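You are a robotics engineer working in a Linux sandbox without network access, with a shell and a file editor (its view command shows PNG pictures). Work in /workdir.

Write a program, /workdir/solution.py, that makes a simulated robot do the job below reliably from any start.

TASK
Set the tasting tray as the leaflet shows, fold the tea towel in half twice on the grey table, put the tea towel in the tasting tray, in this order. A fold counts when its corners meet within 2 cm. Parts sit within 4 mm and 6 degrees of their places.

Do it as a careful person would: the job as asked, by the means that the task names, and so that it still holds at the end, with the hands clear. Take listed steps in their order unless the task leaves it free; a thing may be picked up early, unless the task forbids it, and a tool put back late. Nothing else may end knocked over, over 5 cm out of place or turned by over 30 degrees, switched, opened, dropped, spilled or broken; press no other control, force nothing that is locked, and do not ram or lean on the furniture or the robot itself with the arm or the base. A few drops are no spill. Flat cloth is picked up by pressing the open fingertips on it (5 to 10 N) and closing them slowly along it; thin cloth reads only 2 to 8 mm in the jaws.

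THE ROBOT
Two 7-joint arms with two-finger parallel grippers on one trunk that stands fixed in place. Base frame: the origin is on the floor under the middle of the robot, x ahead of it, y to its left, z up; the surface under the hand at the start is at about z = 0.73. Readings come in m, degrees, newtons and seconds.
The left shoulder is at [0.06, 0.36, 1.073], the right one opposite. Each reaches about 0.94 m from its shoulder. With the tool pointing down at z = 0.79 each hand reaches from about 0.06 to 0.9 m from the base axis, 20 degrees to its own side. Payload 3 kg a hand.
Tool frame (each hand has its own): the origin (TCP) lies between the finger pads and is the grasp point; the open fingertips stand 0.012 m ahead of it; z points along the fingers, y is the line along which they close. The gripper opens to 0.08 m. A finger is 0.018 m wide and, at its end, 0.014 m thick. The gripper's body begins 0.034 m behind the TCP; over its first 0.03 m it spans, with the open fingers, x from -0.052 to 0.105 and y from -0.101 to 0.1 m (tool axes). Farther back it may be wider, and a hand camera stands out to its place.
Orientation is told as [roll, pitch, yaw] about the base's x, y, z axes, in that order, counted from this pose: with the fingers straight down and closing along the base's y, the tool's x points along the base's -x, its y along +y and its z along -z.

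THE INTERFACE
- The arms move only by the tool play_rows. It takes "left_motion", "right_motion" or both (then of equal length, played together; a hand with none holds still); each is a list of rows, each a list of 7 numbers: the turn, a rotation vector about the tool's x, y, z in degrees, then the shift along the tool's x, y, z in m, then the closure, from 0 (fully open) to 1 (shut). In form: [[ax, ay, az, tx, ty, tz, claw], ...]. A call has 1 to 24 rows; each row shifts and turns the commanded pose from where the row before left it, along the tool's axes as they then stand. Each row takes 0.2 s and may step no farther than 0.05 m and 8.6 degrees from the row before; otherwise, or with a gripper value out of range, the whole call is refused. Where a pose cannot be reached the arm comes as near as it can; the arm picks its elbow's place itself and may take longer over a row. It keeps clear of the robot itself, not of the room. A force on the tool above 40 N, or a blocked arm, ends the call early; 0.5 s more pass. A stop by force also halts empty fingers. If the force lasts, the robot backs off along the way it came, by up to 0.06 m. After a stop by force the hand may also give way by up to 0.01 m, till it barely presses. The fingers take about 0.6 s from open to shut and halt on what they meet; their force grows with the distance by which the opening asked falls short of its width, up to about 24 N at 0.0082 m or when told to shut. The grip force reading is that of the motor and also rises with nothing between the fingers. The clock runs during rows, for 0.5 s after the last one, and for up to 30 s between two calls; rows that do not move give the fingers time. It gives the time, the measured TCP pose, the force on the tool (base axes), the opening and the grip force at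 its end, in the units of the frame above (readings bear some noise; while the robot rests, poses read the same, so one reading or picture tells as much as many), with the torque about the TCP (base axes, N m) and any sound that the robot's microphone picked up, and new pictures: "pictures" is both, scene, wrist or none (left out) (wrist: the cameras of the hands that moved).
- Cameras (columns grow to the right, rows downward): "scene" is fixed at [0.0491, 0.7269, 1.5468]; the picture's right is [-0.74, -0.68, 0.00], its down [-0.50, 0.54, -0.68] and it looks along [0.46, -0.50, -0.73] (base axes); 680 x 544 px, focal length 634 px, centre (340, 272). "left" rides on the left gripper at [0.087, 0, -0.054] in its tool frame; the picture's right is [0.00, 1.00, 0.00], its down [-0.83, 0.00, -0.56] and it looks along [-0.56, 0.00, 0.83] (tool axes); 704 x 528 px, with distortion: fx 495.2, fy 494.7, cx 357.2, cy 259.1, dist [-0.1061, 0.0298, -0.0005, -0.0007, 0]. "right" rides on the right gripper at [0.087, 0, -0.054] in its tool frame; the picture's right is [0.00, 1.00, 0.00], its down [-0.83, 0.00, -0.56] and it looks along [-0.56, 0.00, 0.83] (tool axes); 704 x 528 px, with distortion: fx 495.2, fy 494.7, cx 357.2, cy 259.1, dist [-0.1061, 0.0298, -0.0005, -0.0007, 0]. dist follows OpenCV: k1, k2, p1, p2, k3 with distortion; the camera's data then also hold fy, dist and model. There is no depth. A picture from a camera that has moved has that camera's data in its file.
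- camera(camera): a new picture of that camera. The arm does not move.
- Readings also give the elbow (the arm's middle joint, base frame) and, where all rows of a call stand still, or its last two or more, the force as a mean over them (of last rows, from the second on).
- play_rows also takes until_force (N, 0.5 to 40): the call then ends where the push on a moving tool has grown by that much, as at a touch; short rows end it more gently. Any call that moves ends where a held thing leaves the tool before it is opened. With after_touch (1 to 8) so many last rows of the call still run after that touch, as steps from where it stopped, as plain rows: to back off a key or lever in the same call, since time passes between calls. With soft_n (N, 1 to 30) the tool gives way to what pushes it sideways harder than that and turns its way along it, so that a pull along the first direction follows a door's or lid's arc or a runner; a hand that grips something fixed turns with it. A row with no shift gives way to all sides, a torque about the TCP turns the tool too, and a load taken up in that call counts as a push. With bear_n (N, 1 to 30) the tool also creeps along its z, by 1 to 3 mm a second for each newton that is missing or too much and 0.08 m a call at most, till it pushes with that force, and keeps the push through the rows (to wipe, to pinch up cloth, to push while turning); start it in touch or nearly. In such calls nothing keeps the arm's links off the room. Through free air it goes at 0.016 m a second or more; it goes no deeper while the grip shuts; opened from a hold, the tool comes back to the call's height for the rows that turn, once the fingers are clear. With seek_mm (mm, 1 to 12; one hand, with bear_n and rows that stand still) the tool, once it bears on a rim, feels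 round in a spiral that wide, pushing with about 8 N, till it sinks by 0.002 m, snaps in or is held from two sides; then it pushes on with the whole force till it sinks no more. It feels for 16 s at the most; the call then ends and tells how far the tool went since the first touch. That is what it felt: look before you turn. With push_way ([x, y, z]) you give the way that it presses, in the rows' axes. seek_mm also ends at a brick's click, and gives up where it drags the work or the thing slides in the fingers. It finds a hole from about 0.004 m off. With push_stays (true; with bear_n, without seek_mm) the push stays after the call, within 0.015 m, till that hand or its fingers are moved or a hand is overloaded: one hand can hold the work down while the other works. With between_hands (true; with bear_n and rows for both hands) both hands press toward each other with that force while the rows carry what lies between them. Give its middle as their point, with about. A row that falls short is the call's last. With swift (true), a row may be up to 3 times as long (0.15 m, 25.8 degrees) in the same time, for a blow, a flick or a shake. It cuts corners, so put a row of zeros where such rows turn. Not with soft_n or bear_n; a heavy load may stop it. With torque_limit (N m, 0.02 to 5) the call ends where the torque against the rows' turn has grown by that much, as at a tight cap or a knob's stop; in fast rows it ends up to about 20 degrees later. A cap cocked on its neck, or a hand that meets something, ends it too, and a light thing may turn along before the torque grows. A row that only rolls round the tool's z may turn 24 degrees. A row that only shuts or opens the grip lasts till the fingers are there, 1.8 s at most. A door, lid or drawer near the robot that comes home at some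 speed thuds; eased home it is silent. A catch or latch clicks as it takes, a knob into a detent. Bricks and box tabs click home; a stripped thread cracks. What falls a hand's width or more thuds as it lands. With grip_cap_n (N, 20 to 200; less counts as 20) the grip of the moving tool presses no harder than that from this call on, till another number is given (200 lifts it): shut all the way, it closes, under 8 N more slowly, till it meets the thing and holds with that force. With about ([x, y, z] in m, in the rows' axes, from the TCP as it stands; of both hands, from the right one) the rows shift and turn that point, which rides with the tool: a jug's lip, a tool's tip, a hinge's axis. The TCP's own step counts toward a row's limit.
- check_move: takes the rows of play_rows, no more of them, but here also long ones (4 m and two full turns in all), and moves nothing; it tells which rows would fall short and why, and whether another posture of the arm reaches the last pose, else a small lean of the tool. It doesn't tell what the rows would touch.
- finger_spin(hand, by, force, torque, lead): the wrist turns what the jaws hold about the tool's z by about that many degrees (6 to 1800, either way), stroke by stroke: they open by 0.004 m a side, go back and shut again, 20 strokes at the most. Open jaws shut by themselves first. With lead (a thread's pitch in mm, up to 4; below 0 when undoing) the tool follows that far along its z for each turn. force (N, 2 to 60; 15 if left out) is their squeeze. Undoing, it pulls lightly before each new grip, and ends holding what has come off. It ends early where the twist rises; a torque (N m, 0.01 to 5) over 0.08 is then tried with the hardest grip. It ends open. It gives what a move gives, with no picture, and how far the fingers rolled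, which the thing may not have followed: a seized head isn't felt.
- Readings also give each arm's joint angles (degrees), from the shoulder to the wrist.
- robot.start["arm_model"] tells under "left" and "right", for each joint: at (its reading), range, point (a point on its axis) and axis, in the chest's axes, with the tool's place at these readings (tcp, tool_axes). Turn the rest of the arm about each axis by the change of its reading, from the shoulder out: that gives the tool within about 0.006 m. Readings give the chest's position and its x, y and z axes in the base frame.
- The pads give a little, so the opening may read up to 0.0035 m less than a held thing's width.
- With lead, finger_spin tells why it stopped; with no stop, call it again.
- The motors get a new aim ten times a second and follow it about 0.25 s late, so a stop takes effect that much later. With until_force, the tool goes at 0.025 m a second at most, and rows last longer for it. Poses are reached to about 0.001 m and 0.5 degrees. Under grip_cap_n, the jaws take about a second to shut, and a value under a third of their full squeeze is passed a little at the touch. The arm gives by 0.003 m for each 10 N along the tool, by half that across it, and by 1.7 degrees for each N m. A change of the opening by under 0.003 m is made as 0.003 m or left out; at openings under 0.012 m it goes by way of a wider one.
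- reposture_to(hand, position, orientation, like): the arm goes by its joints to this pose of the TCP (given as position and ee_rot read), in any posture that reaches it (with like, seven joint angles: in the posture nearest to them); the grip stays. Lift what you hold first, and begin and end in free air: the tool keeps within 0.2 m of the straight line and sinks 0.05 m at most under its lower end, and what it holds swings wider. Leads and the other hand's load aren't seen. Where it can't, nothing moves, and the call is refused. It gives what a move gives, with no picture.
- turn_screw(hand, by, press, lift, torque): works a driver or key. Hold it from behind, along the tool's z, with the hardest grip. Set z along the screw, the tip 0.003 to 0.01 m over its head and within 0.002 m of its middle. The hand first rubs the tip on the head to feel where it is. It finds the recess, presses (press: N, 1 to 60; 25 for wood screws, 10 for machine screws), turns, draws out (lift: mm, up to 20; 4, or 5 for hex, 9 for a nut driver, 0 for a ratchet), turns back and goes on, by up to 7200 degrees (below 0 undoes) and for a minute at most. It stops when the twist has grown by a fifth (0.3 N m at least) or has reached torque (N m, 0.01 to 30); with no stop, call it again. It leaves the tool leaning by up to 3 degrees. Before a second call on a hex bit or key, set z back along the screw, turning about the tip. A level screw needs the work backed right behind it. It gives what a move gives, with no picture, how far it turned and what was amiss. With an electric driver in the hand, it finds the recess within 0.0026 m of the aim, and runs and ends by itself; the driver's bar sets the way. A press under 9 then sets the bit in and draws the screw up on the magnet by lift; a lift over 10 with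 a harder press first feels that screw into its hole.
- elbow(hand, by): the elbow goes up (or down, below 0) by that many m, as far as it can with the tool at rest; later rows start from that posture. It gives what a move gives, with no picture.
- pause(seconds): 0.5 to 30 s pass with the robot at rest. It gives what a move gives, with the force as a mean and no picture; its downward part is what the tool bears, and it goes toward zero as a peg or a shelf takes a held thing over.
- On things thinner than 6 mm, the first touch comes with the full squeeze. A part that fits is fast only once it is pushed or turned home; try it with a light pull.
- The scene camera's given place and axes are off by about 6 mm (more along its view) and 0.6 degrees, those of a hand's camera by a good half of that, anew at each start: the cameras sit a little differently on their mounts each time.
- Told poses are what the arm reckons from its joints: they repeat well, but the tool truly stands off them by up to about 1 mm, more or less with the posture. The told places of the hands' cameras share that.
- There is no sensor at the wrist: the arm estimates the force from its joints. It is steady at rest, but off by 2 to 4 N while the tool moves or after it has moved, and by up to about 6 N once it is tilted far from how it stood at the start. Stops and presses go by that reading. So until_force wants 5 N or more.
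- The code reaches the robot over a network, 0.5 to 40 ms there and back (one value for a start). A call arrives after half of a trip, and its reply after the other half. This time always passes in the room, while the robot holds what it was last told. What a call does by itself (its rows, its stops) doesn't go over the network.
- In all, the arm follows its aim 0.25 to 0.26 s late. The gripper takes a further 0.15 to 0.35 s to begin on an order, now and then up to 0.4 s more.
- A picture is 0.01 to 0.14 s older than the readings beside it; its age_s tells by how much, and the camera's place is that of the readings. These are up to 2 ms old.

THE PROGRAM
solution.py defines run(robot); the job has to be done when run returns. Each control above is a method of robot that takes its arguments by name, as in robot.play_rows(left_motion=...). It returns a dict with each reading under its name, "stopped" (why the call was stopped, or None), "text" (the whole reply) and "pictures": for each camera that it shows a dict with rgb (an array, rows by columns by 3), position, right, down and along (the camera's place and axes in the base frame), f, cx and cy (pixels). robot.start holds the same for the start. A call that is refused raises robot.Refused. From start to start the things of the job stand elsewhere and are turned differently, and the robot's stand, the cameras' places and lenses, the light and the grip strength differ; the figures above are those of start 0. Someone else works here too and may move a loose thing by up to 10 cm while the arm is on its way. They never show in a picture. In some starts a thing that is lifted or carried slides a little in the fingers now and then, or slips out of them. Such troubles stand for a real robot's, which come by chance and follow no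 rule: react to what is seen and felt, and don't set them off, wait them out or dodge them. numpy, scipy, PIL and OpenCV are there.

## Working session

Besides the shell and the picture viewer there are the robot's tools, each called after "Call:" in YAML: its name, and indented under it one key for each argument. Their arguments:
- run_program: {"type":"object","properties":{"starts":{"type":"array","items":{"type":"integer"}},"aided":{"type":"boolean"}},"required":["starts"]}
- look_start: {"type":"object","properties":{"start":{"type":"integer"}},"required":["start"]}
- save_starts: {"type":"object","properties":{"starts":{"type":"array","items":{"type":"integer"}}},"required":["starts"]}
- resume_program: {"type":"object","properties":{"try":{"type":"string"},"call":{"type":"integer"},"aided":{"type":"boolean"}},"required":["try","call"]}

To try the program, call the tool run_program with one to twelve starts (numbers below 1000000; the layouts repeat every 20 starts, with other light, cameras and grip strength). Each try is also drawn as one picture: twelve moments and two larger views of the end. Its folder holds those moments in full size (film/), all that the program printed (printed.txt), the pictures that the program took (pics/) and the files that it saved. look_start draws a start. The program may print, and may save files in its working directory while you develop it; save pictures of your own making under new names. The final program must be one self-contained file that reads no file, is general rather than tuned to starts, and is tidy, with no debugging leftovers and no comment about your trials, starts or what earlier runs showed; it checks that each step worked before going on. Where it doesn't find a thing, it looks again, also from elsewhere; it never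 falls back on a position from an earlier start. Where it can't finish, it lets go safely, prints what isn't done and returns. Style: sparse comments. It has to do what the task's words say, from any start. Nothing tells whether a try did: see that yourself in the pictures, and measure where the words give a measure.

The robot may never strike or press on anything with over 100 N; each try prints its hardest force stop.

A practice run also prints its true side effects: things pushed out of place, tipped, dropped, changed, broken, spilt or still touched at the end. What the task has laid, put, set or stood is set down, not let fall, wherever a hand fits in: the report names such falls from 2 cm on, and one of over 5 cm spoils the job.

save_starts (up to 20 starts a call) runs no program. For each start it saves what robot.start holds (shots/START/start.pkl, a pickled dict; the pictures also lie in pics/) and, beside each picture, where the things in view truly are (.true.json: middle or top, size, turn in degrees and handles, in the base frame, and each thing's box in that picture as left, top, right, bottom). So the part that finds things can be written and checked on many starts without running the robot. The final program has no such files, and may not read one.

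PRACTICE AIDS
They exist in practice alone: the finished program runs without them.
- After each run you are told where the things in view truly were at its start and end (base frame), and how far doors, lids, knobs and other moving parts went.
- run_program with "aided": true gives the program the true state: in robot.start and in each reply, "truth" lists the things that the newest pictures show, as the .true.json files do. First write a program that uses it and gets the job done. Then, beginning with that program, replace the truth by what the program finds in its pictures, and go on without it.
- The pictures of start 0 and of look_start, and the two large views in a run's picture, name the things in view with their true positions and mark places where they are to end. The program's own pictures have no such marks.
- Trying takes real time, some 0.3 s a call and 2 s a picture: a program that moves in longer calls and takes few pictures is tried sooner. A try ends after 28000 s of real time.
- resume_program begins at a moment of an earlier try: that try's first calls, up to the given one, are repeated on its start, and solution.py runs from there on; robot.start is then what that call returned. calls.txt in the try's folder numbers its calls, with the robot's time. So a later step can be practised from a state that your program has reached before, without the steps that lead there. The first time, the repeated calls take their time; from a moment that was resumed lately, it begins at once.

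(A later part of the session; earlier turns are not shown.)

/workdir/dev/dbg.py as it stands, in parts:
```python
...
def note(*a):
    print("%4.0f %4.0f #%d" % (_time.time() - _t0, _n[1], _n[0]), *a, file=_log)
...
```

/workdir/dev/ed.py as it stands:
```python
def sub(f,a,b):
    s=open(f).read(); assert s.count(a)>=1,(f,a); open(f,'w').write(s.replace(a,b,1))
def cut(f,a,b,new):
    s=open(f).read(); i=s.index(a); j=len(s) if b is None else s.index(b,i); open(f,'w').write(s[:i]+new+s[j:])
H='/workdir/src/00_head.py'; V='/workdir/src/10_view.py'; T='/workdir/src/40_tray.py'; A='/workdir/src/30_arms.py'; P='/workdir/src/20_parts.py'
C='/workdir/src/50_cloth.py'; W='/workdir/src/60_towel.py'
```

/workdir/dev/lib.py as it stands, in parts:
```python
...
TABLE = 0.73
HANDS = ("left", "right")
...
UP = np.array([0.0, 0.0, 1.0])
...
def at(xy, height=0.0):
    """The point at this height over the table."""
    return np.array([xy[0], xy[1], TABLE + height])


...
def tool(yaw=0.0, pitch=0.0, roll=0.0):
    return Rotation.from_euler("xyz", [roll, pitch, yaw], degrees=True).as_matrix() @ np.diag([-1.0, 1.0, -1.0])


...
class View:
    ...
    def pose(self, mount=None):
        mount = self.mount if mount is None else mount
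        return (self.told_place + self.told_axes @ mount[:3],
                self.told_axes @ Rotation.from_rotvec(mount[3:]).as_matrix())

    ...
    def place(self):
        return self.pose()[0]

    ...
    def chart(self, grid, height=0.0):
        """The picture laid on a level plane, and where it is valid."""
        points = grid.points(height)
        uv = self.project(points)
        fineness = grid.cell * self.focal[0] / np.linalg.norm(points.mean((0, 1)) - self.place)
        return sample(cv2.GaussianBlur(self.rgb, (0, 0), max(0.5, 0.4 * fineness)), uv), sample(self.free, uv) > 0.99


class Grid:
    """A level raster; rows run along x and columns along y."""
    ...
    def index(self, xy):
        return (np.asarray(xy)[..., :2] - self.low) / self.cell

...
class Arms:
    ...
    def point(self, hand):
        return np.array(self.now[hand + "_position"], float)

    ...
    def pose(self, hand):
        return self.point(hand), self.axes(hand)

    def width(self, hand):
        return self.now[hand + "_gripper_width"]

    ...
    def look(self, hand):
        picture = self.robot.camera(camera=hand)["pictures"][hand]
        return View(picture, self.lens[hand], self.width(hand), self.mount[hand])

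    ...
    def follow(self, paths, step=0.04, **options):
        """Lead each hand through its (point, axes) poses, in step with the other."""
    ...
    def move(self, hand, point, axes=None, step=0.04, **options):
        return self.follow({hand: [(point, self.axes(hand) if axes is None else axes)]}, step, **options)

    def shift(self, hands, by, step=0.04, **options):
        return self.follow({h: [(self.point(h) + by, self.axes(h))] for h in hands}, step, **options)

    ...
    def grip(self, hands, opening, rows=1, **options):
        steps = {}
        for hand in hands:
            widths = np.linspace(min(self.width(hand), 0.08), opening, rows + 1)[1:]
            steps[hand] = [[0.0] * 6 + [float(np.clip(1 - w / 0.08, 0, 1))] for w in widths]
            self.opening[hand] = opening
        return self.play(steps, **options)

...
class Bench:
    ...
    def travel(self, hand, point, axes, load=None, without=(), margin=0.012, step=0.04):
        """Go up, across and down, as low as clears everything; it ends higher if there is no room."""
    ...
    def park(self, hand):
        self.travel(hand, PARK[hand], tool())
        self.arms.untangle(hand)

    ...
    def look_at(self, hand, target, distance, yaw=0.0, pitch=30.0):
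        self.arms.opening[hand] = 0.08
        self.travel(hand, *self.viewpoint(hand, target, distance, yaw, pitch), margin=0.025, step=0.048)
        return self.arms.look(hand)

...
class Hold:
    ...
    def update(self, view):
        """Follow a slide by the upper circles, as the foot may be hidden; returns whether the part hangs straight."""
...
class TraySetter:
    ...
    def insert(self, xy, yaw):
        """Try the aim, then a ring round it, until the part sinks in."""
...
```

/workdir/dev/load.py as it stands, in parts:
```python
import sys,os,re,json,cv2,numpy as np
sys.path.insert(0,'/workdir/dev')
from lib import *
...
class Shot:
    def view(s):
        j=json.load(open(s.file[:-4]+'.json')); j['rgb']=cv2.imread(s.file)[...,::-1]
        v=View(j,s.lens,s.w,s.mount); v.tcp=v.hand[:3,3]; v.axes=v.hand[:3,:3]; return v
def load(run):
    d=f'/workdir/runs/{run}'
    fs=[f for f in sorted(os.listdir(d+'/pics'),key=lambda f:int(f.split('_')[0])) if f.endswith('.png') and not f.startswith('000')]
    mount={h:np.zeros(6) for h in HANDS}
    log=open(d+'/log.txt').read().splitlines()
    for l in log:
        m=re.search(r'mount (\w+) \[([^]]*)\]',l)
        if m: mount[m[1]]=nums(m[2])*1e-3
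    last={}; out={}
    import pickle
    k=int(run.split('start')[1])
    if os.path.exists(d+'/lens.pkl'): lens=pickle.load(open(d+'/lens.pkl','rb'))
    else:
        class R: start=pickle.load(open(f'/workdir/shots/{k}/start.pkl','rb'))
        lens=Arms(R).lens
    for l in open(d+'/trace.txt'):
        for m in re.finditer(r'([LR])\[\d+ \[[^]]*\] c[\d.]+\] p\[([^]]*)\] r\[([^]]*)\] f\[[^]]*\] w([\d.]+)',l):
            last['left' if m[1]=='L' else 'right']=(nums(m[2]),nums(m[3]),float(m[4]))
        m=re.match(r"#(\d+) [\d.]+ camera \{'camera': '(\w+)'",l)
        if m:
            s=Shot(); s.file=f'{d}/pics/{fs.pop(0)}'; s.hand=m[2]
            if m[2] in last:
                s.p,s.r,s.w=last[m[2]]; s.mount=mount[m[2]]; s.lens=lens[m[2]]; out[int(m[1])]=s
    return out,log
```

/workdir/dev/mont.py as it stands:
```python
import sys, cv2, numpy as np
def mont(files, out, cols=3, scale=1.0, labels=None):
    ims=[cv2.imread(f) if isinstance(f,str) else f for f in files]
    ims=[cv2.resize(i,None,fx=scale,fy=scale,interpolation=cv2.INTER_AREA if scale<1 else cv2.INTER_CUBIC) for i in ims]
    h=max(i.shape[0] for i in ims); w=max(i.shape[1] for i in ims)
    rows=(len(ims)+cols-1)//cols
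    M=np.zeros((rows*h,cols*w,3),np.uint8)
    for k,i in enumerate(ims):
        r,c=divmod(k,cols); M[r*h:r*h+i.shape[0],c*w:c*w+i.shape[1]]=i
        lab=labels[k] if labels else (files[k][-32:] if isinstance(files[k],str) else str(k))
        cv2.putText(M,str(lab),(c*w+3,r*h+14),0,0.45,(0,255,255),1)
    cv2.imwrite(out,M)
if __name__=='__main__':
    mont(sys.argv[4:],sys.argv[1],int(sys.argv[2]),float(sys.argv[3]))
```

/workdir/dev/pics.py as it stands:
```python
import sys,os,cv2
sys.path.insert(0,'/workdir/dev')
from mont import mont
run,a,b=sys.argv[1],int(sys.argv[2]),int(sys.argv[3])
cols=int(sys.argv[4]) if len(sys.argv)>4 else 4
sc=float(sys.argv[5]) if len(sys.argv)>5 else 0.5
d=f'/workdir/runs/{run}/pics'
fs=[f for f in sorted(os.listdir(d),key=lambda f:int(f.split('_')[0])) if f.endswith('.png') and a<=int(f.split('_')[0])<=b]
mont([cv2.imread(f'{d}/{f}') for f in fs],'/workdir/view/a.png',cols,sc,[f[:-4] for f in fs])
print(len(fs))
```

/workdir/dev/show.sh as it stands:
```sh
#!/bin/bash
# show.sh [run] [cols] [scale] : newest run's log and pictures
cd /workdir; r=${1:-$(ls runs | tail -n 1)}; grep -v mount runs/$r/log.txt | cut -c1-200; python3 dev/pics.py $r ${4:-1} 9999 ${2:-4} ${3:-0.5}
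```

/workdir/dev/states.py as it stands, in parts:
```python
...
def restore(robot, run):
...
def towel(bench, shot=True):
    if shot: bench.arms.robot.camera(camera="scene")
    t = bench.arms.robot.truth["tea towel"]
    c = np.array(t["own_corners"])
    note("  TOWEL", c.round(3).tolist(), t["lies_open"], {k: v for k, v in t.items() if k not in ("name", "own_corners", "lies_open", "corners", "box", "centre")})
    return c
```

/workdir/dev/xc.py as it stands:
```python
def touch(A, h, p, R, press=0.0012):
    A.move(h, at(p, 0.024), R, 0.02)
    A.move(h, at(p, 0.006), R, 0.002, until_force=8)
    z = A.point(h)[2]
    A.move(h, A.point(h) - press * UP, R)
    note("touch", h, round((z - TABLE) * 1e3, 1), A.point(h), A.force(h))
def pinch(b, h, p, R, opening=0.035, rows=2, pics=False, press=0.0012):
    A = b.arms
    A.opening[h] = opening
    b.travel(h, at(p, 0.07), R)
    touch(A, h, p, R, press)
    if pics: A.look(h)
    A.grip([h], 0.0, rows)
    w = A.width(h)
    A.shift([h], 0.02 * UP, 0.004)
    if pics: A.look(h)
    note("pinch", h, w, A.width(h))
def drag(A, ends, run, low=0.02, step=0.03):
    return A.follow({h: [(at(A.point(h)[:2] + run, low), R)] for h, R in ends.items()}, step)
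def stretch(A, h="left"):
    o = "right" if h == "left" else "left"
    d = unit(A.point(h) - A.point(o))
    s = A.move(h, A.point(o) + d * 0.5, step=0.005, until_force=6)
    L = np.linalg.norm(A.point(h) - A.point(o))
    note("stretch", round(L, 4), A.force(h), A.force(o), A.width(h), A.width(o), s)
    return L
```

View /workdir/view/a.png

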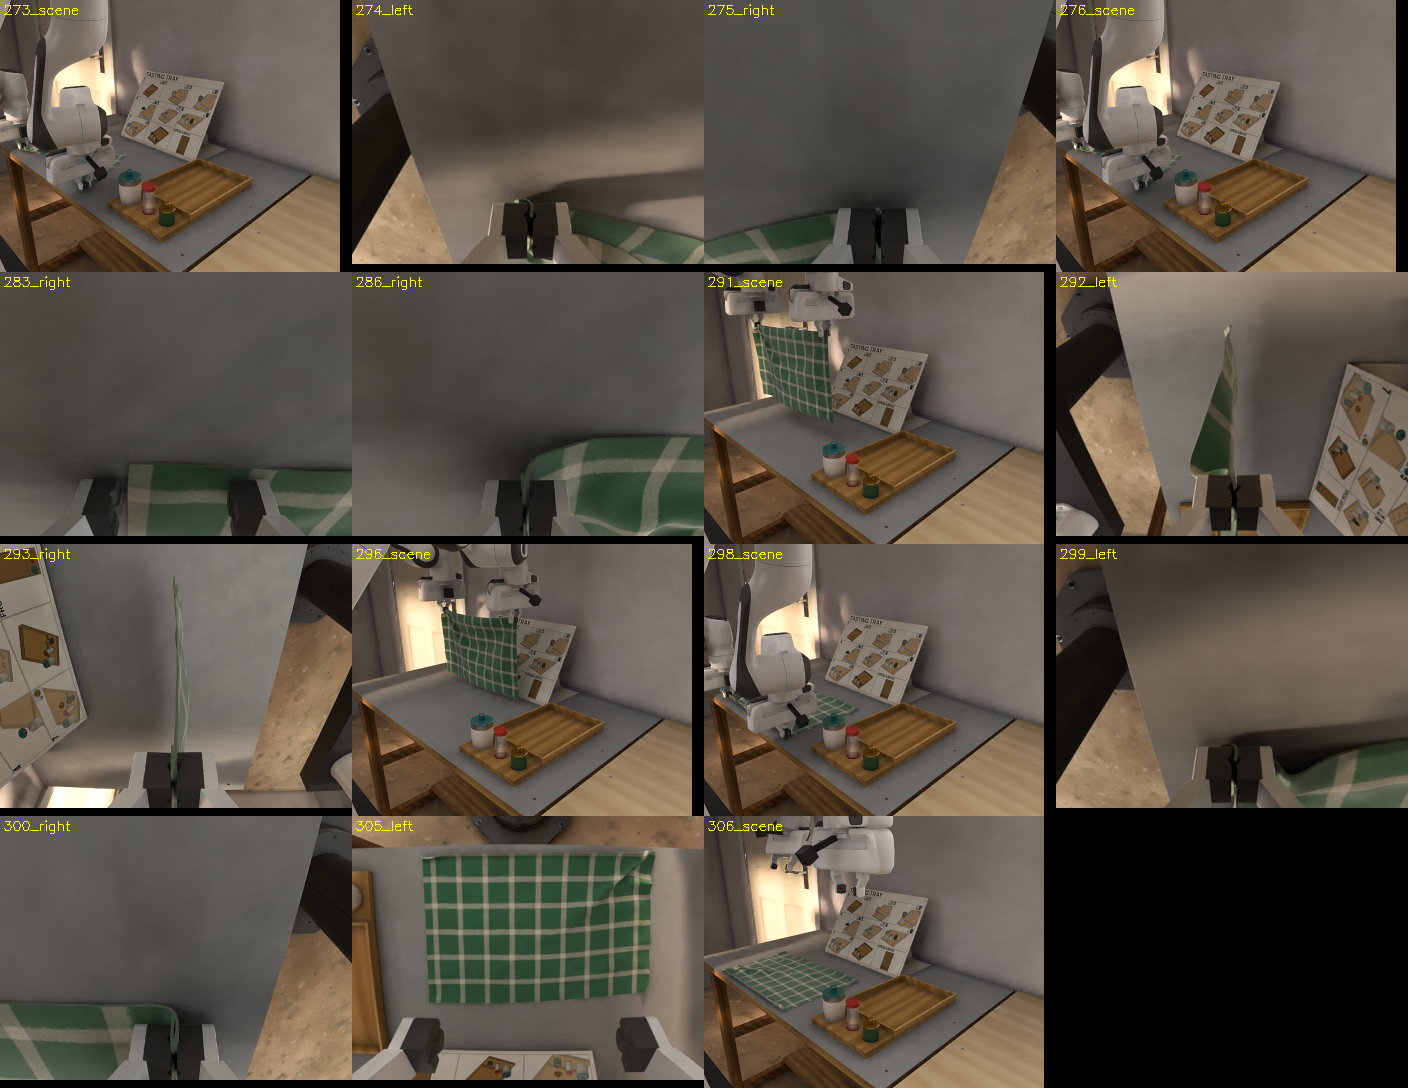

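```bash
cd /workdir; cat > dev/t5.py <<'E'
import sys; sys.path.insert(0,'/workdir/dev')
from load import *
run=sys.argv[1]; S,log=load(run)
ks=[int(k) for k in sys.argv[2].split(',')] if len(sys.argv)>2 else [max(S)]
cell=float(sys.argv[3]) if len(sys.argv)>3 else .0006
out=[]
for k in ks:
    v=S[k].view()
    c=v.place+v.pose()[1][:,2]*(v.place[2]-TABLE)/-v.pose()[1][2,2]
    g=Grid(c[:2]-[.22,.3],c[:2]+[.22,.3],cell)
    rgb,ok=v.chart(g,.002); im=np.ascontiguousarray((rgb*ok[...,None]).astype(np.uint8)[...,::-1])
    tl=[l for l in log if 'TOWEL' in l]
    near=min(tl,key=lambda l:abs(int(re.search(r'#(\d+)',l)[1])-k-.6))
    cs=np.array(eval(re.search(r'\[\[.*\]\]',near)[0]))
    for n,p in enumerate(cs):
        q=v.place+(p-v.place)*(TABLE+.002-v.place[2])/(p[2]-v.place[2])
        i,j=g.index(q).round().astype(int); cv2.circle(im,(int(j),int(i)),4,(0,0,255),1); cv2.putText(im,str(n),(int(j)+5,int(i)),0,.5,(0,0,255))
    out.append(im)
mont(out,'/workdir/view/a.png',min(len(out),2 if cell<.001 else 3),1,ks)
E
python3 dev/t5.py 023_start10; sed -n '$p' runs/023_start10/calls.txt; tail -n 12 runs/023_start10/trace.txt | cut -c1-250
```

```text
268 333.9 s camera
#21 316.1 play_rows L[6 [ -0.5 159.8  60.6] c1.00] p[0.7227 0.2698 1.0306] r[  0.1  -0.1 -89.9] f[-0.5 -2.8 -1.3] w0.0024 g33 R[6 [   0.7 -159.8   60.6] c1.00] p[ 0.7233 -0.1441  1.0314] r[-0.2 -0.4 90.2] f[-0.7  0.6 -0.4] w0.0024 g33 {} 
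#22 316.1 camera {'camera': 'scene'} 
#23 320.5 play_rows L[15 [   0.6 -320.3  283.3] c1.00] p[0.4028 0.2698 0.7465] r[ -0.1   0.2 -90.2] f[-0.4  2.3  0.6] w0.0024 g33 R[15 [  0.5 320.5 283.8] c1.00] p[ 0.4032 -0.1443  0.7457] r[ 0.  -0.1 90.1] f[-1.9  0.9  1.1] w0.0024 g34 {} 
#24 320.5 camera {'camera': 'scene'} 
#25 320.5 camera {'camera': 'left'} 
#26 320.5 camera {'camera': 'right'} 
#27 326.2 play_rows L[1 [0. 0. 0.] c0.50] p[0.4029 0.2698 0.7465] r[ -0.1   0.2 -90.2] f[-0.3  2.2  0.3] w0.0406 g0 R[1 [0. 0. 0.] c0.50] p[ 0.4032 -0.1443  0.7458] r[ 0.   0.  90.1] f[-1.8  0.   0.4] w0.0403 g0 {} 
#28 327.6 play_rows L[4 [  0.3  -0.1 -80. ] c0.50] p[0.4026 0.2709 0.8255] r[ -0.1   0.1 -90.2] f[-1.4 -2.  -0.8] w0.0406 g0 R[4 [  0.   0. -80.] c0.50] p[ 0.4035 -0.144   0.8262] r[ 0.1  0.  90.1] f[-1.4 -0.3 -0.1] w0.0403 g0 {} 
#29 330.8 play_rows R[12 [ 177.3 -174.7 -273.9] c0.50] p[ 0.4185 -0.4206  1.0992] r[-0.1 -0.2 -0.1] f[-1.8  0.5  0.9] w0.0403 g0 {} 
#30 333.8 play_rows L[12 [-171.5  -60.  -314.9] c0.00] p[0.5359 0.0452 1.1102] r[-0.3 24.9  0.2] f[-2.  1.  1.] w0.0801 g0 {} 
#31 333.8 camera {'camera': 'left'} 
#32 333.8 camera {'camera': 'scene'} 
```

View /workdir/view/a.png

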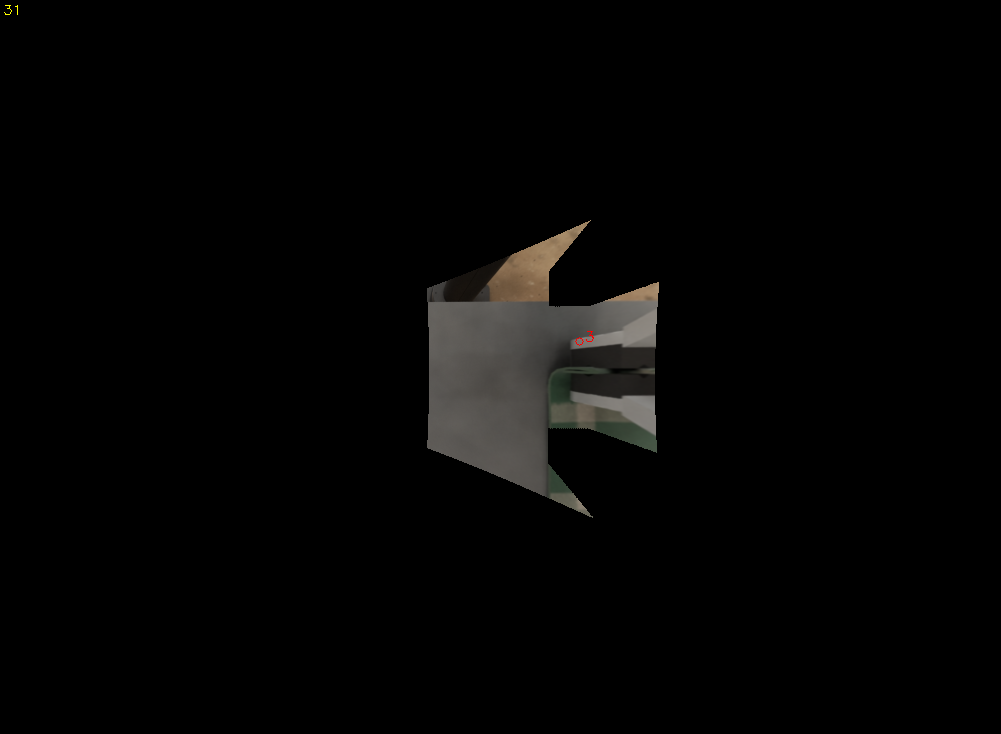

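```bash
cd /workdir; python3 - <<'E'
import sys; sys.path.insert(0,'dev')
from ed import *
sub('dev/load.py',"    last={}; out={}\n","    last={}; out={}\n    fs=fs[-sum(' camera {' in l for l in open(d+'/trace.txt')):]\n")
E
python3 dev/t5.py 023_start10
```

```text
(no output)
```

View /workdir/view/a.png

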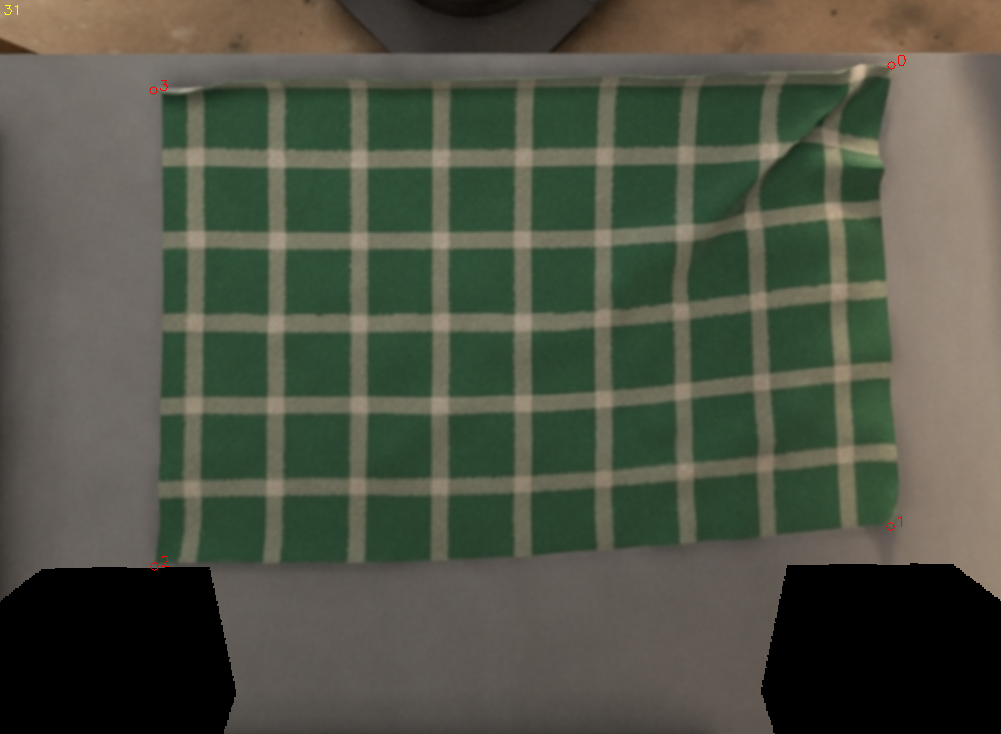

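```bash
cd /workdir; python3 - <<'E'
import json,glob,numpy as np
for k in range(20):
    T={}
    for f in glob.glob(f'shots/{k}/pics/*.true.json'):
        t=json.load(open(f))
        for x in (t if isinstance(t,list) else t.get('things',[])):
            T.setdefault(x['name'],{}).update(x)
    tb=T['grey table']; tw=T.get('tea towel',{})
    top=tb.get('top') or tb.get('centre')
    lf=T.get('tasting tray leaflet',{}).get('centre')
    oc=np.array(tw.get('own_corners',np.zeros((4,3))))
    print(k,'near %.3f yc %.3f'%(top[0]-.315,top[1]),'leaf',lf and np.round(np.array(lf[:2])-[top[0]-.315,top[1]],3),'towel',np.round(np.array(tw.get('centre',[0,0])[:2])-[top[0]-.315,top[1]],2),tw.get('lies_open'),'cz',np.round((oc[:,2]-.73)*1e3), tw.get('size'))
E
```

```text
0 near 0.415 yc 0.065 leaf [0.498 0.03 ] towel [0.2  0.19] 0.19 cz [ 3.  1.  3. 15.] None
1 near 0.315 yc -0.085 leaf [0.509 0.   ] towel [0.22 0.16] 0.25 cz [4. 1. 2. 1.] None
2 near 0.365 yc -0.085 leaf [0.502 0.015] towel [0.23 0.26] 0.19 cz [ 2.  1.  1. 36.] None
3 near 0.365 yc 0.015 leaf [0.503 0.003] towel [0.22 0.27] 0.19 cz [ 2.  1.  2. 36.] None
4 near 0.315 yc 0.015 leaf [0.513 0.012] towel [0.21 0.21] 0.2 cz [ 1.  1.  3. 39.] None
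5 near 0.415 yc 0.015 leaf None towel [0.21 0.22] 0.22 cz [ 3.  1. 26.  1.] None
6 near 0.415 yc -0.085 leaf [0.497 0.027] towel [0.22 0.22] 0.19 cz [ 3.  1.  1. 23.] None
7 near 0.315 yc 0.015 leaf [0.509 0.062] towel [0.23 0.18] 0.18 cz [1. 1. 1. 1.] None
8 near 0.365 yc 0.015 leaf [0.509 0.   ] towel [0.18 0.21] 0.2 cz [2. 1. 1. 1.] None
9 near 0.265 yc 0.015 leaf [0.509 0.011] towel [0.22 0.24] 0.2 cz [1. 1. 1. 1.] None
10 near 0.365 yc -0.035 leaf [0.509 0.   ] towel [0.22 0.25] 0.2 cz [1. 1. 1. 1.] None
11 near 0.215 yc 0.015 leaf [0.505 0.005] towel [0.23 0.18] 0.19 cz [ 1.  1.  1. 25.] None
12 near 0.415 yc 0.015 leaf [0.499 0.008] towel [0.24 0.25] 0.19 cz [ 2.  1.  1. 15.] None
13 near 0.365 yc -0.135 leaf None towel [0.18 0.22] 0.19 cz [1. 1. 1. 5.] None
14 near 0.365 yc -0.135 leaf [0.517 0.011] towel [0.23 0.29] 0.2 cz [ 2.  1.  1. 33.] None
15 near 0.415 yc -0.085 leaf None towel [0.24 0.2 ] 0.19 cz [ 1.  1. 37. 28.] None
16 near 0.465 yc -0.035 leaf None towel [0.2  0.25] 0.22 cz [18.  1.  1. 25.] None
17 near 0.415 yc -0.135 leaf None towel [0.24 0.26] 0.19 cz [ 1.  1.  1. 43.] None
18 near 0.315 yc 0.015 leaf [0.495 0.028] towel [0.19 0.19] 0.22 cz [ 1.  1.  1. 14.] None
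19 near 0.415 yc -0.085 leaf None towel [0.19 0.26] 0.2 cz [1. 1. 1. 5.] None
```

```bash
cd /workdir
cat >> dev/xc.py <<'E'
def gaps(c):
    d = lambda i, j: ((c[i] - c[j]) * 1e3).round().astype(int).tolist()
    note("   gaps 1-0", d(1, 0), "2-3", d(2, 3), "0-3", d(0, 3), "1-2", d(1, 2))
E
cat > dev/x1.py <<'E'
def run(robot):
    b = restore(robot, "012_start10"); A = b.arms
    c = towel(b); near = b.near_edge[0]; yc = b.tray.row[1] + 0.33
    ends = {"left": tool(-90), "right": tool(90)}
    X, Y = np.array([1., 0, 0]), np.array([0, 1., 0])
    A.opening["left"] = 0.045
    b.travel("left", at(c[1] - 0.018 * X - 0.013 * Y, 0.07), ends["left"])
    pinch(b, "right", c[2] - 0.018 * X + 0.013 * Y, ends["right"], 0.045, pics=True, press=0.0022)
    pinch(b, "left", c[1] - 0.018 * X - 0.013 * Y, ends["left"], 0.045, pics=True, press=0.0022)
    if min(A.width(h) for h in HANDS) < 0.001: return
    goal = {"left": c[0] + 0.018 * X - 0.013 * Y, "right": c[3] + 0.018 * X + 0.013 * Y}
    mid = {h: at((goal[h] + A.point(h)) / 2, 0.14) for h in HANDS}
    A.follow({h: [(mid[h], ends[h])] for h in HANDS}, 0.02); towel(b)
    A.follow({h: [(at(goal[h], 0.022), ends[h])] for h in HANDS}, 0.02); gaps(towel(b)); A.look("left"); A.look("right")
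    A.grip(HANDS, 0.04); A.look("left"); A.look("right"); A.shift(HANDS, 0.08 * UP, 0.02); b.park("right")
    b.look_at("left", at(c.mean(0)), 0.47); gaps(towel(b))
E
./mk dev/dbg.py dev/states.py dev/xc.py dev/x1.py
```

```text
(no output)
```

Call:
resume_program:
  try: "023_start10"
  call: 268
  aided: true

```text
start 10: the program ran to its end; ended at 383 s after 35 calls; force stops 0; side effects: none; picture: runs/024_start10/film.png
truly, at the start (base frame, m): tasting cup middle [0.517, -0.201, 0.763], turned 97.0 degrees; infuser basket middle [0.658, -0.103, 0.757], turned 104.0 degrees; cup lid middle [0.678, -0.198, 0.743], turned -150.0 degrees; sand timer middle [0.733, -0.061, 0.772], turned 48.0 degrees; leaf caddy middle [0.437, 0.041, 0.753], turned 37.0 degrees; caddy lid middle [0.521, -0.041, 0.742], turned -85.0 degrees; tea towel middle [0.586, 0.219, 0.749], its own corners [[0.465, 0.155, 0.731], [0.557, 0.153, 0.731], [0.699, 0.324, 0.731], [0.644, 0.186, 0.731]], 20% lying open; grey table top [0.68, -0.035, 0.73], turned -90.0 degrees; tasting tray top [0.643, -0.365, 0.736], turned -90.0 degrees; tasting tray middle [0.595, -0.365, 0.744], turned -90.0 degrees; tasting tray leaflet middle [0.874, -0.035, 0.863], turned -90.0 degrees
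truly, at the end (base frame, m): tasting cup middle [0.458, -0.3, 0.769], turned 136.0 degrees; infuser basket middle [0.459, -0.299, 0.787], turned 114.0 degrees; cup lid middle [0.46, -0.299, 0.821], turned -150.0 degrees; sand timer middle [0.459, -0.373, 0.778], turned -32.0 degrees; leaf caddy middle [0.459, -0.437, 0.759], turned -14.0 degrees; caddy lid middle [0.458, -0.437, 0.787], turned -15.0 degrees; tea towel middle [0.441, 0.062, 0.734], its own corners [[0.361, 0.271, 0.732], [0.406, 0.279, 0.743], [0.439, -0.156, 0.736], [0.397, -0.161, 0.746]], 45% lying open; grey table top [0.68, -0.035, 0.73], turned -90.0 degrees; tasting tray top [0.643, -0.365, 0.736], turned -90.0 degrees; tasting tray middle [0.595, -0.365, 0.744], turned -90.0 degrees
```

```bash
cd /workdir; dev/show.sh "" 4 0.5 3; cp view/a.png view/b.png; python3 dev/t5.py $(ls runs | tail -n 1)
```

```text
  49    0 #3   TOWEL [[0.373, 0.278, 0.736], [0.645, 0.274, 0.743], [0.671, -0.16, 0.737], [0.39, -0.157, 0.745]] 0.93 {'top_z': 0.746}
  55  344 #8 touch right 14.0 [ 0.6536 -0.147   0.7435] [-1.9 -1.1  4.6]
  61  348 #12 pinch right 0.0021 0.0021
  68  353 #16 touch left 14.2 [0.6277 0.2609 0.7439] [-2.6 -0.9  3.9]
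  81  361 #20 pinch left 0.0032 0.0032
  87  364 #22   TOWEL [[0.371, 0.271, 0.732], [0.519, 0.28, 0.846], [0.531, -0.158, 0.875], [0.409, -0.165, 0.745]] 0.51 {'top_z': 0.875}
  93  367 #24   TOWEL [[0.361, 0.271, 0.732], [0.406, 0.284, 0.736], [0.408, -0.156, 0.757], [0.403, -0.156, 0.741]] 0.45 {'top_z': 0.757}
  93  367 #24    gaps 1-0 [45, 13, 4] 2-3 [5, 0, 16] 0-3 [-42, 427, -9] 1-2 [-2, 440, -21]
 111  383 #35   TOWEL [[0.361, 0.271, 0.732], [0.406, 0.279, 0.743], [0.439, -0.156, 0.736], [0.397, -0.161, 0.746]] 0.45 {'top_z': 0.746}
 111  383 #35    gaps 1-0 [45, 8, 11] 2-3 [42, 5, -10] 0-3 [-36, 432, -14] 1-2 [-33, 435, 7]
16
```

View /workdir/view/b.png

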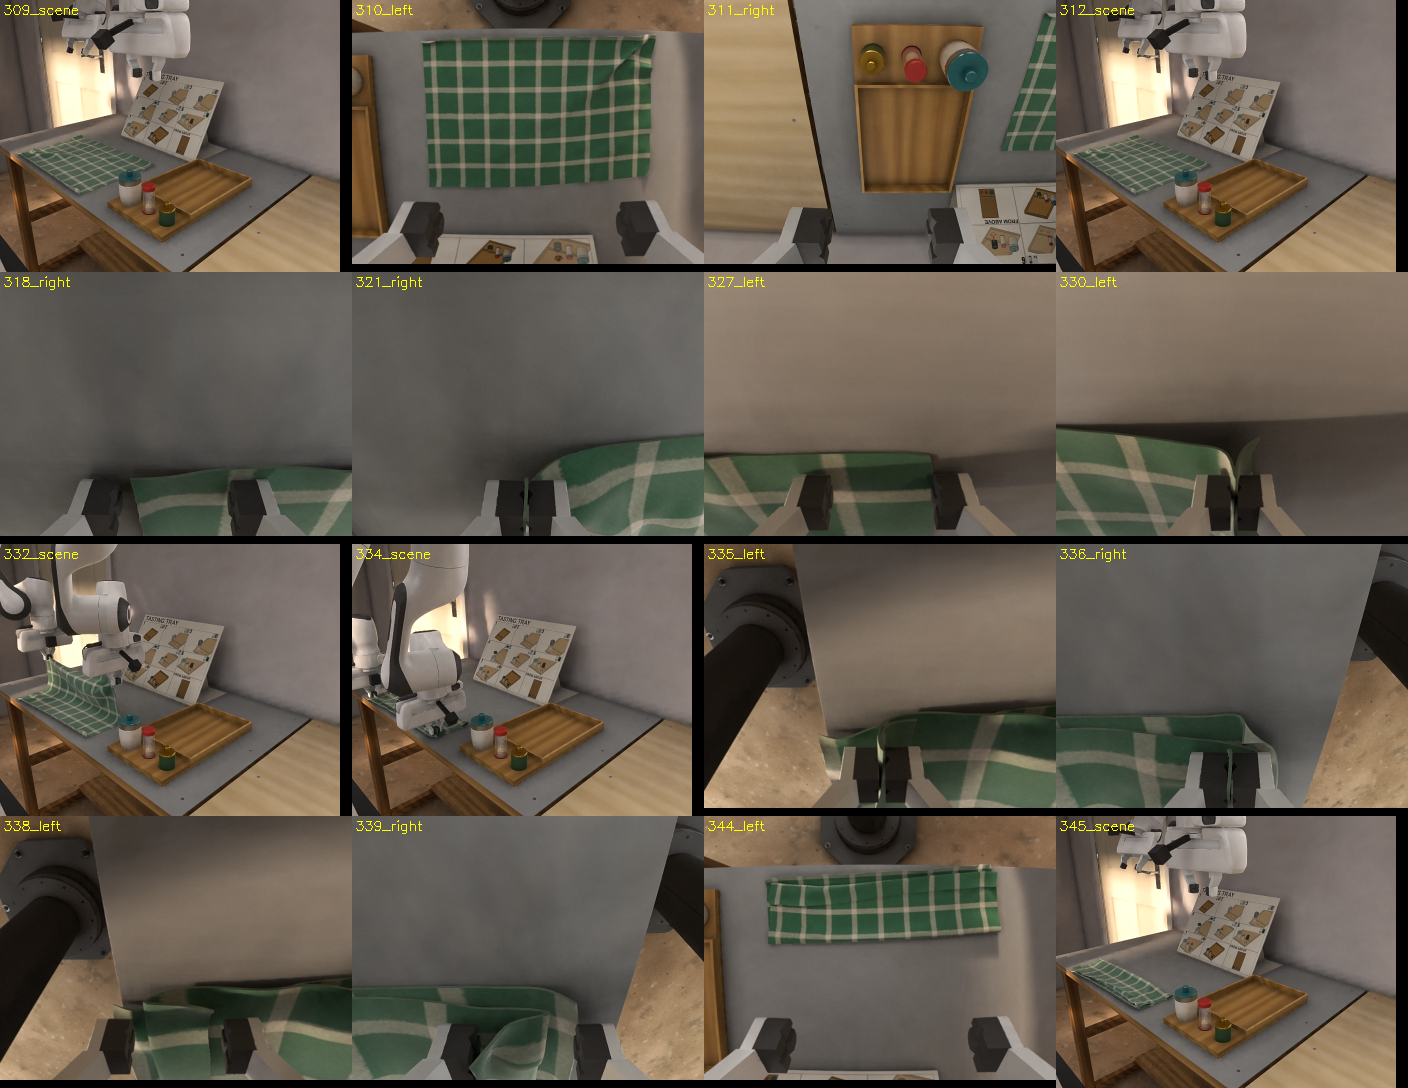

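View /workdir/view/a.png

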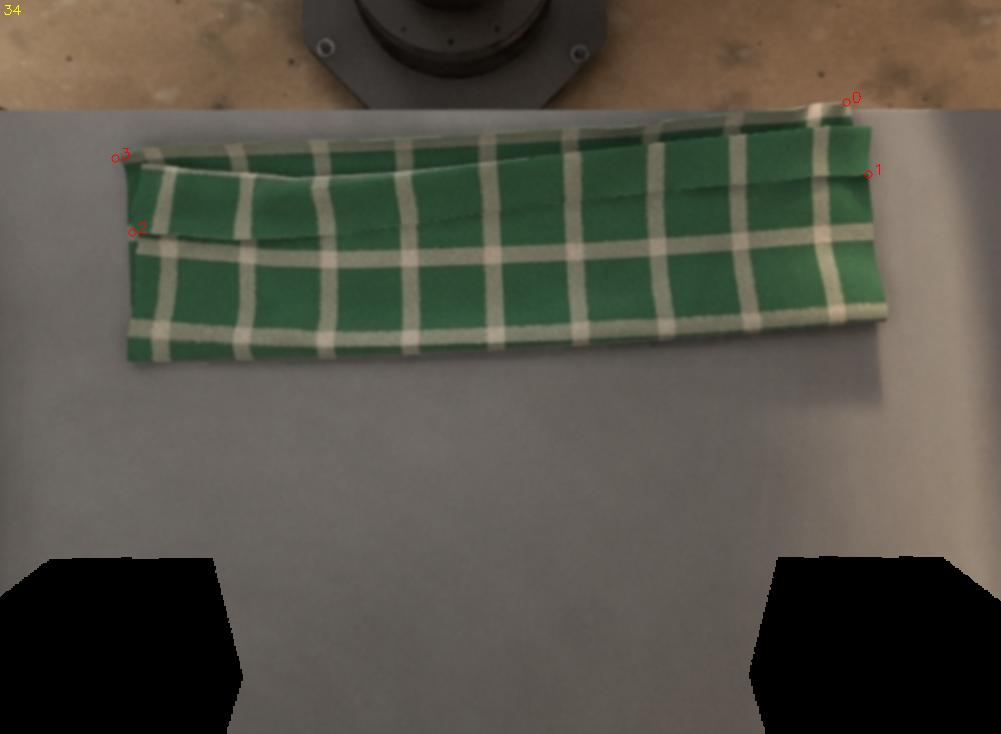

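```bash
cd /workdir
cat > dev/x1.py <<'E'
def run(robot):
    b = restore(robot, "012_start10"); A = b.arms
    c = towel(b); near = b.near_edge[0]; yc = b.tray.row[1] + 0.33
    ends = {"left": tool(-90), "right": tool(90)}
    X, Y = np.array([1., 0, 0]), np.array([0, 1., 0])
    pl, pr = (c[0] + c[1]) / 2 - 0.014 * Y, (c[2] + c[3]) / 2 + 0.014 * Y - 0.002 * X
    A.opening["left"] = 0.05
    b.travel("left", at(pl, 0.07), ends["left"])
    pinch(b, "right", pr, ends["right"], 0.05, pics=True, press=0.0022)
    pinch(b, "left", pl, ends["left"], 0.05, pics=True, press=0.0022)
    if min(A.width(h) for h in HANDS) < 0.001: return
    A.follow({h: [(at((near + 0.31, A.point(h)[1] + 0.02), 0.19), ends[h])] for h in HANDS}, 0.02); gaps(towel(b))
    A.shift(HANDS, -0.03 * UP, 0.02)
    drag(A, ends, [-0.17, 0], 0.018, 0.02); gaps(towel(b)); A.look("left"); A.look("right")
    A.grip(HANDS, 0.014)
    A.shift(HANDS, np.array([-0.03, 0, 0.02]), 0.01); A.look("left"); A.look("right"); A.shift(HANDS, 0.06 * UP, 0.02); b.park("right")
    b.look_at("left", at(c.mean(0)), 0.47); gaps(towel(b))
E
./mk dev/dbg.py dev/states.py dev/xc.py dev/x1.py
```

```text
(no output)
```

Call:
resume_program:
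  try: "023_start10"
  call: 268
  aided: true

```text
start 10: the program ran to its end; ended at 380 s after 36 calls; force stops 0; side effects: none; picture: runs/025_start10/film.png
truly, at the start (base frame, m): tasting cup middle [0.517, -0.201, 0.763], turned 97.0 degrees; infuser basket middle [0.658, -0.103, 0.757], turned 104.0 degrees; cup lid middle [0.678, -0.198, 0.743], turned -150.0 degrees; sand timer middle [0.733, -0.061, 0.772], turned 48.0 degrees; leaf caddy middle [0.437, 0.041, 0.753], turned 37.0 degrees; caddy lid middle [0.521, -0.041, 0.742], turned -85.0 degrees; tea towel middle [0.586, 0.219, 0.749], its own corners [[0.465, 0.155, 0.731], [0.557, 0.153, 0.731], [0.699, 0.324, 0.731], [0.644, 0.186, 0.731]], 20% lying open; grey table top [0.68, -0.035, 0.73], turned -90.0 degrees; tasting tray top [0.643, -0.365, 0.736], turned -90.0 degrees; tasting tray middle [0.595, -0.365, 0.744], turned -90.0 degrees; tasting tray leaflet middle [0.874, -0.035, 0.863], turned -90.0 degrees
truly, at the end (base frame, m): tasting cup middle [0.458, -0.3, 0.769], turned 136.0 degrees; infuser basket middle [0.459, -0.299, 0.787], turned 114.0 degrees; cup lid middle [0.46, -0.299, 0.821], turned -150.0 degrees; sand timer middle [0.459, -0.373, 0.778], turned -32.0 degrees; leaf caddy middle [0.459, -0.437, 0.759], turned -14.0 degrees; caddy lid middle [0.458, -0.437, 0.787], turned -15.0 degrees; tea towel middle [0.567, 0.08, 0.734], its own corners [[0.63, 0.303, 0.736], [0.633, 0.283, 0.749], [0.617, -0.151, 0.742], [0.607, -0.138, 0.731]], 48% lying open; grey table top [0.68, -0.035, 0.73], turned -90.0 degrees; tasting tray top [0.643, -0.365, 0.736], turned -90.0 degrees; tasting tray middle [0.595, -0.365, 0.744], turned -90.0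 degrees
```

```bash
cd /workdir; dev/show.sh "" 4 0.5 316; tail -n 1 runs/$(ls runs | tail -n 1)/calls.txt
```

```text
   2    0 #3   TOWEL [[0.373, 0.278, 0.736], [0.645, 0.274, 0.743], [0.671, -0.16, 0.737], [0.39, -0.157, 0.745]] 0.93 {'top_z': 0.746}
   7  344 #8 touch right 14.1 [ 0.5292 -0.144   0.7439] [-0.9 -0.4  5.9]
  15  349 #12 pinch right 0.0109 0.0109
  21  354 #16 touch left 14.4 [0.5089 0.262  0.7441] [-2.   0.   3.5]
  27  358 #20 pinch left 0.0024 0.0024
  32  362 #22   TOWEL [[0.667, 0.299, 0.778], [0.685, 0.285, 0.776], [0.699, -0.151, 0.794], [0.652, -0.139, 0.787]] 0.15 {'top_z': 0.922}
  32  362 #22    gaps 1-0 [18, -14, -2] 2-3 [47, -12, 7] 0-3 [15, 438, -9] 1-2 [-14, 436, -18]
  39  366 #25   TOWEL [[0.629, 0.303, 0.736], [0.632, 0.284, 0.749], [0.622, -0.15, 0.741], [0.607, -0.138, 0.731]] 0.47 {'top_z': 0.758}
  39  366 #25    gaps 1-0 [3, -19, 13] 2-3 [15, -12, 10] 0-3 [22, 441, 5] 1-2 [10, 434, 8]
  55  380 #36   TOWEL [[0.63, 0.303, 0.736], [0.633, 0.283, 0.749], [0.617, -0.151, 0.742], [0.607, -0.138, 0.731]] 0.48 {'top_z': 0.759}
  55  380 #36    gaps 1-0 [3, -20, 13] 2-3 [10, -13, 11] 0-3 [23, 441, 5] 1-2 [16, 434, 7]
12
304 380.2 s camera
```

View /workdir/view/a.png

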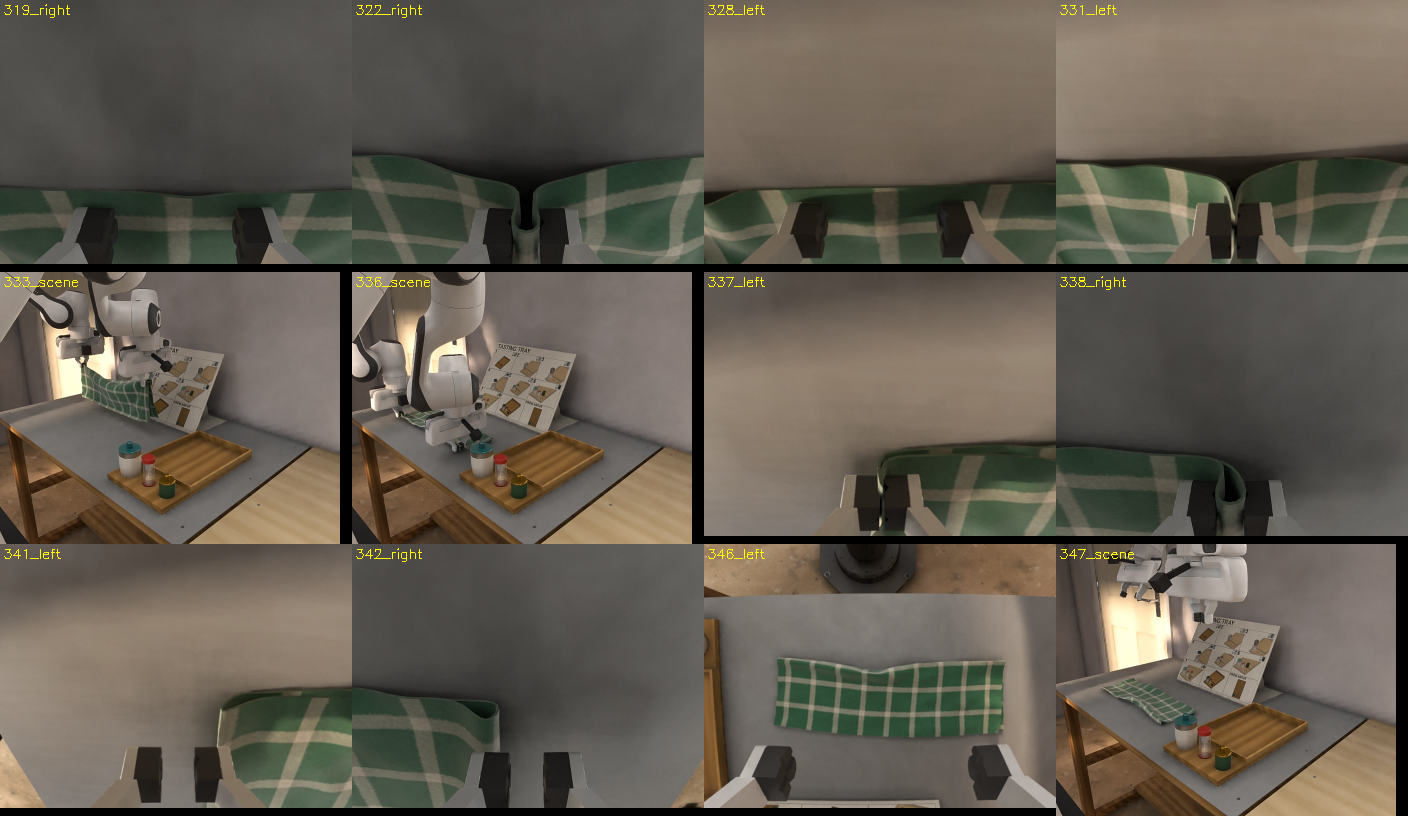

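```bash
cd /workdir; python3 dev/t5.py 025_start10; python3 - <<'E'
import cv2
a=cv2.imread('/workdir/view/a.png')[230:560,100:920]
cv2.imwrite('/workdir/view/a.png',cv2.resize(a,None,fx=1.5,fy=1.5,interpolation=cv2.INTER_CUBIC))
E
```

```text
(no output)
```

View /workdir/view/a.png

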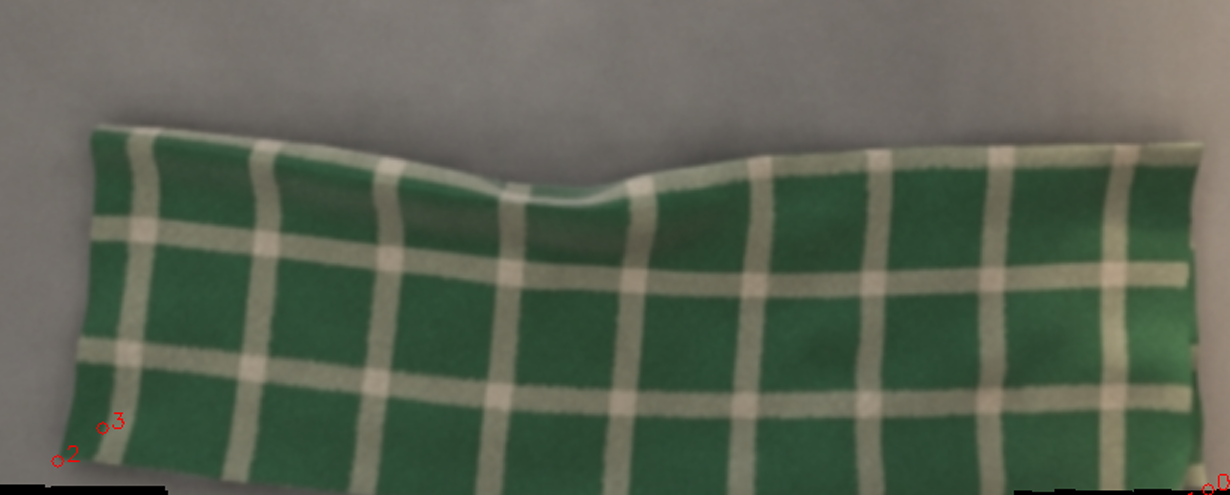

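```bash
cd /workdir
cat > dev/x1.py <<'E'
def run(robot):
    b = restore(robot, "012_start10"); A = b.arms
    c = towel(b); near = b.near_edge[0]; yc = b.tray.row[1] + 0.33
    p = np.array([0.568, c[:, 1].mean()])
    pinch(b, "left", p, tool(0), 0.05, pics=True, press=0.0022)
    if A.width("left") < 0.001: return
    A.move("left", at(p, 0.12), step=0.02); towel(b)
    A.move("left", at(p - [0, 0.06], 0.27), step=0.02); gaps(towel(b))
    A.look("left")
    A.shift(["left"], -0.03 * UP, 0.02)
    drag(A, {"left": tool(0)}, [0, 0.24], 0.02, 0.02); gaps(towel(b)); A.look("left")
    A.grip(["left"], 0.016)
    A.shift(["left"], np.array([0, 0.03, 0.02]), 0.01); A.shift(["left"], 0.06 * UP, 0.02)
    b.look_at("left", at(towel(b).mean(0) + [-0.07, 0.1, 0]), 0.35); gaps(towel(b))
E
./mk dev/dbg.py dev/states.py dev/xc.py dev/x1.py
```

```text
(no output)
```

Call:
resume_program:
  try: "025_start10"
  call: 304
  aided: true

```text
start 10: the program ran to its end; ended at 411 s after 27 calls; force stops 0; side effects: none; picture: runs/026_start10/film.png
truly, at the start (base frame, m): tasting cup middle [0.517, -0.201, 0.763], turned 97.0 degrees; infuser basket middle [0.658, -0.103, 0.757], turned 104.0 degrees; cup lid middle [0.678, -0.198, 0.743], turned -150.0 degrees; sand timer middle [0.733, -0.061, 0.772], turned 48.0 degrees; leaf caddy middle [0.437, 0.041, 0.753], turned 37.0 degrees; caddy lid middle [0.521, -0.041, 0.742], turned -85.0 degrees; tea towel middle [0.586, 0.219, 0.749], its own corners [[0.465, 0.155, 0.731], [0.557, 0.153, 0.731], [0.699, 0.324, 0.731], [0.644, 0.186, 0.731]], 20% lying open; grey table top [0.68, -0.035, 0.73], turned -90.0 degrees; tasting tray top [0.643, -0.365, 0.736], turned -90.0 degrees; tasting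 tray middle [0.595, -0.365, 0.744], turned -90.0 degrees; tasting tray leaflet middle [0.874, -0.035, 0.863], turned -90.0 degrees
truly, at the end (base frame, m): tasting cup middle [0.458, -0.3, 0.769], turned 136.0 degrees; infuser basket middle [0.459, -0.299, 0.787], turned 114.0 degrees; cup lid middle [0.46, -0.299, 0.821], turned -150.0 degrees; sand timer middle [0.459, -0.373, 0.778], turned -32.0 degrees; leaf caddy middle [0.459, -0.437, 0.759], turned -14.0 degrees; caddy lid middle [0.458, -0.437, 0.787], turned -15.0 degrees; tea towel middle [0.568, 0.164, 0.737], its own corners [[0.62, 0.038, 0.731], [0.639, 0.078, 0.731], [0.646, 0.065, 0.74], [0.623, 0.06, 0.731]], 26% lying open; grey table top [0.68, -0.035, 0.73], turned -90.0 degrees; tasting tray top [0.643, -0.365, 0.736], turned -90.0 degrees; tasting tray leaflet middle [0.874, -0.035, 0.863], turned -90.0 degrees; tasting tray middle [0.595, -0.365, 0.744], turned -90.0 degrees
```

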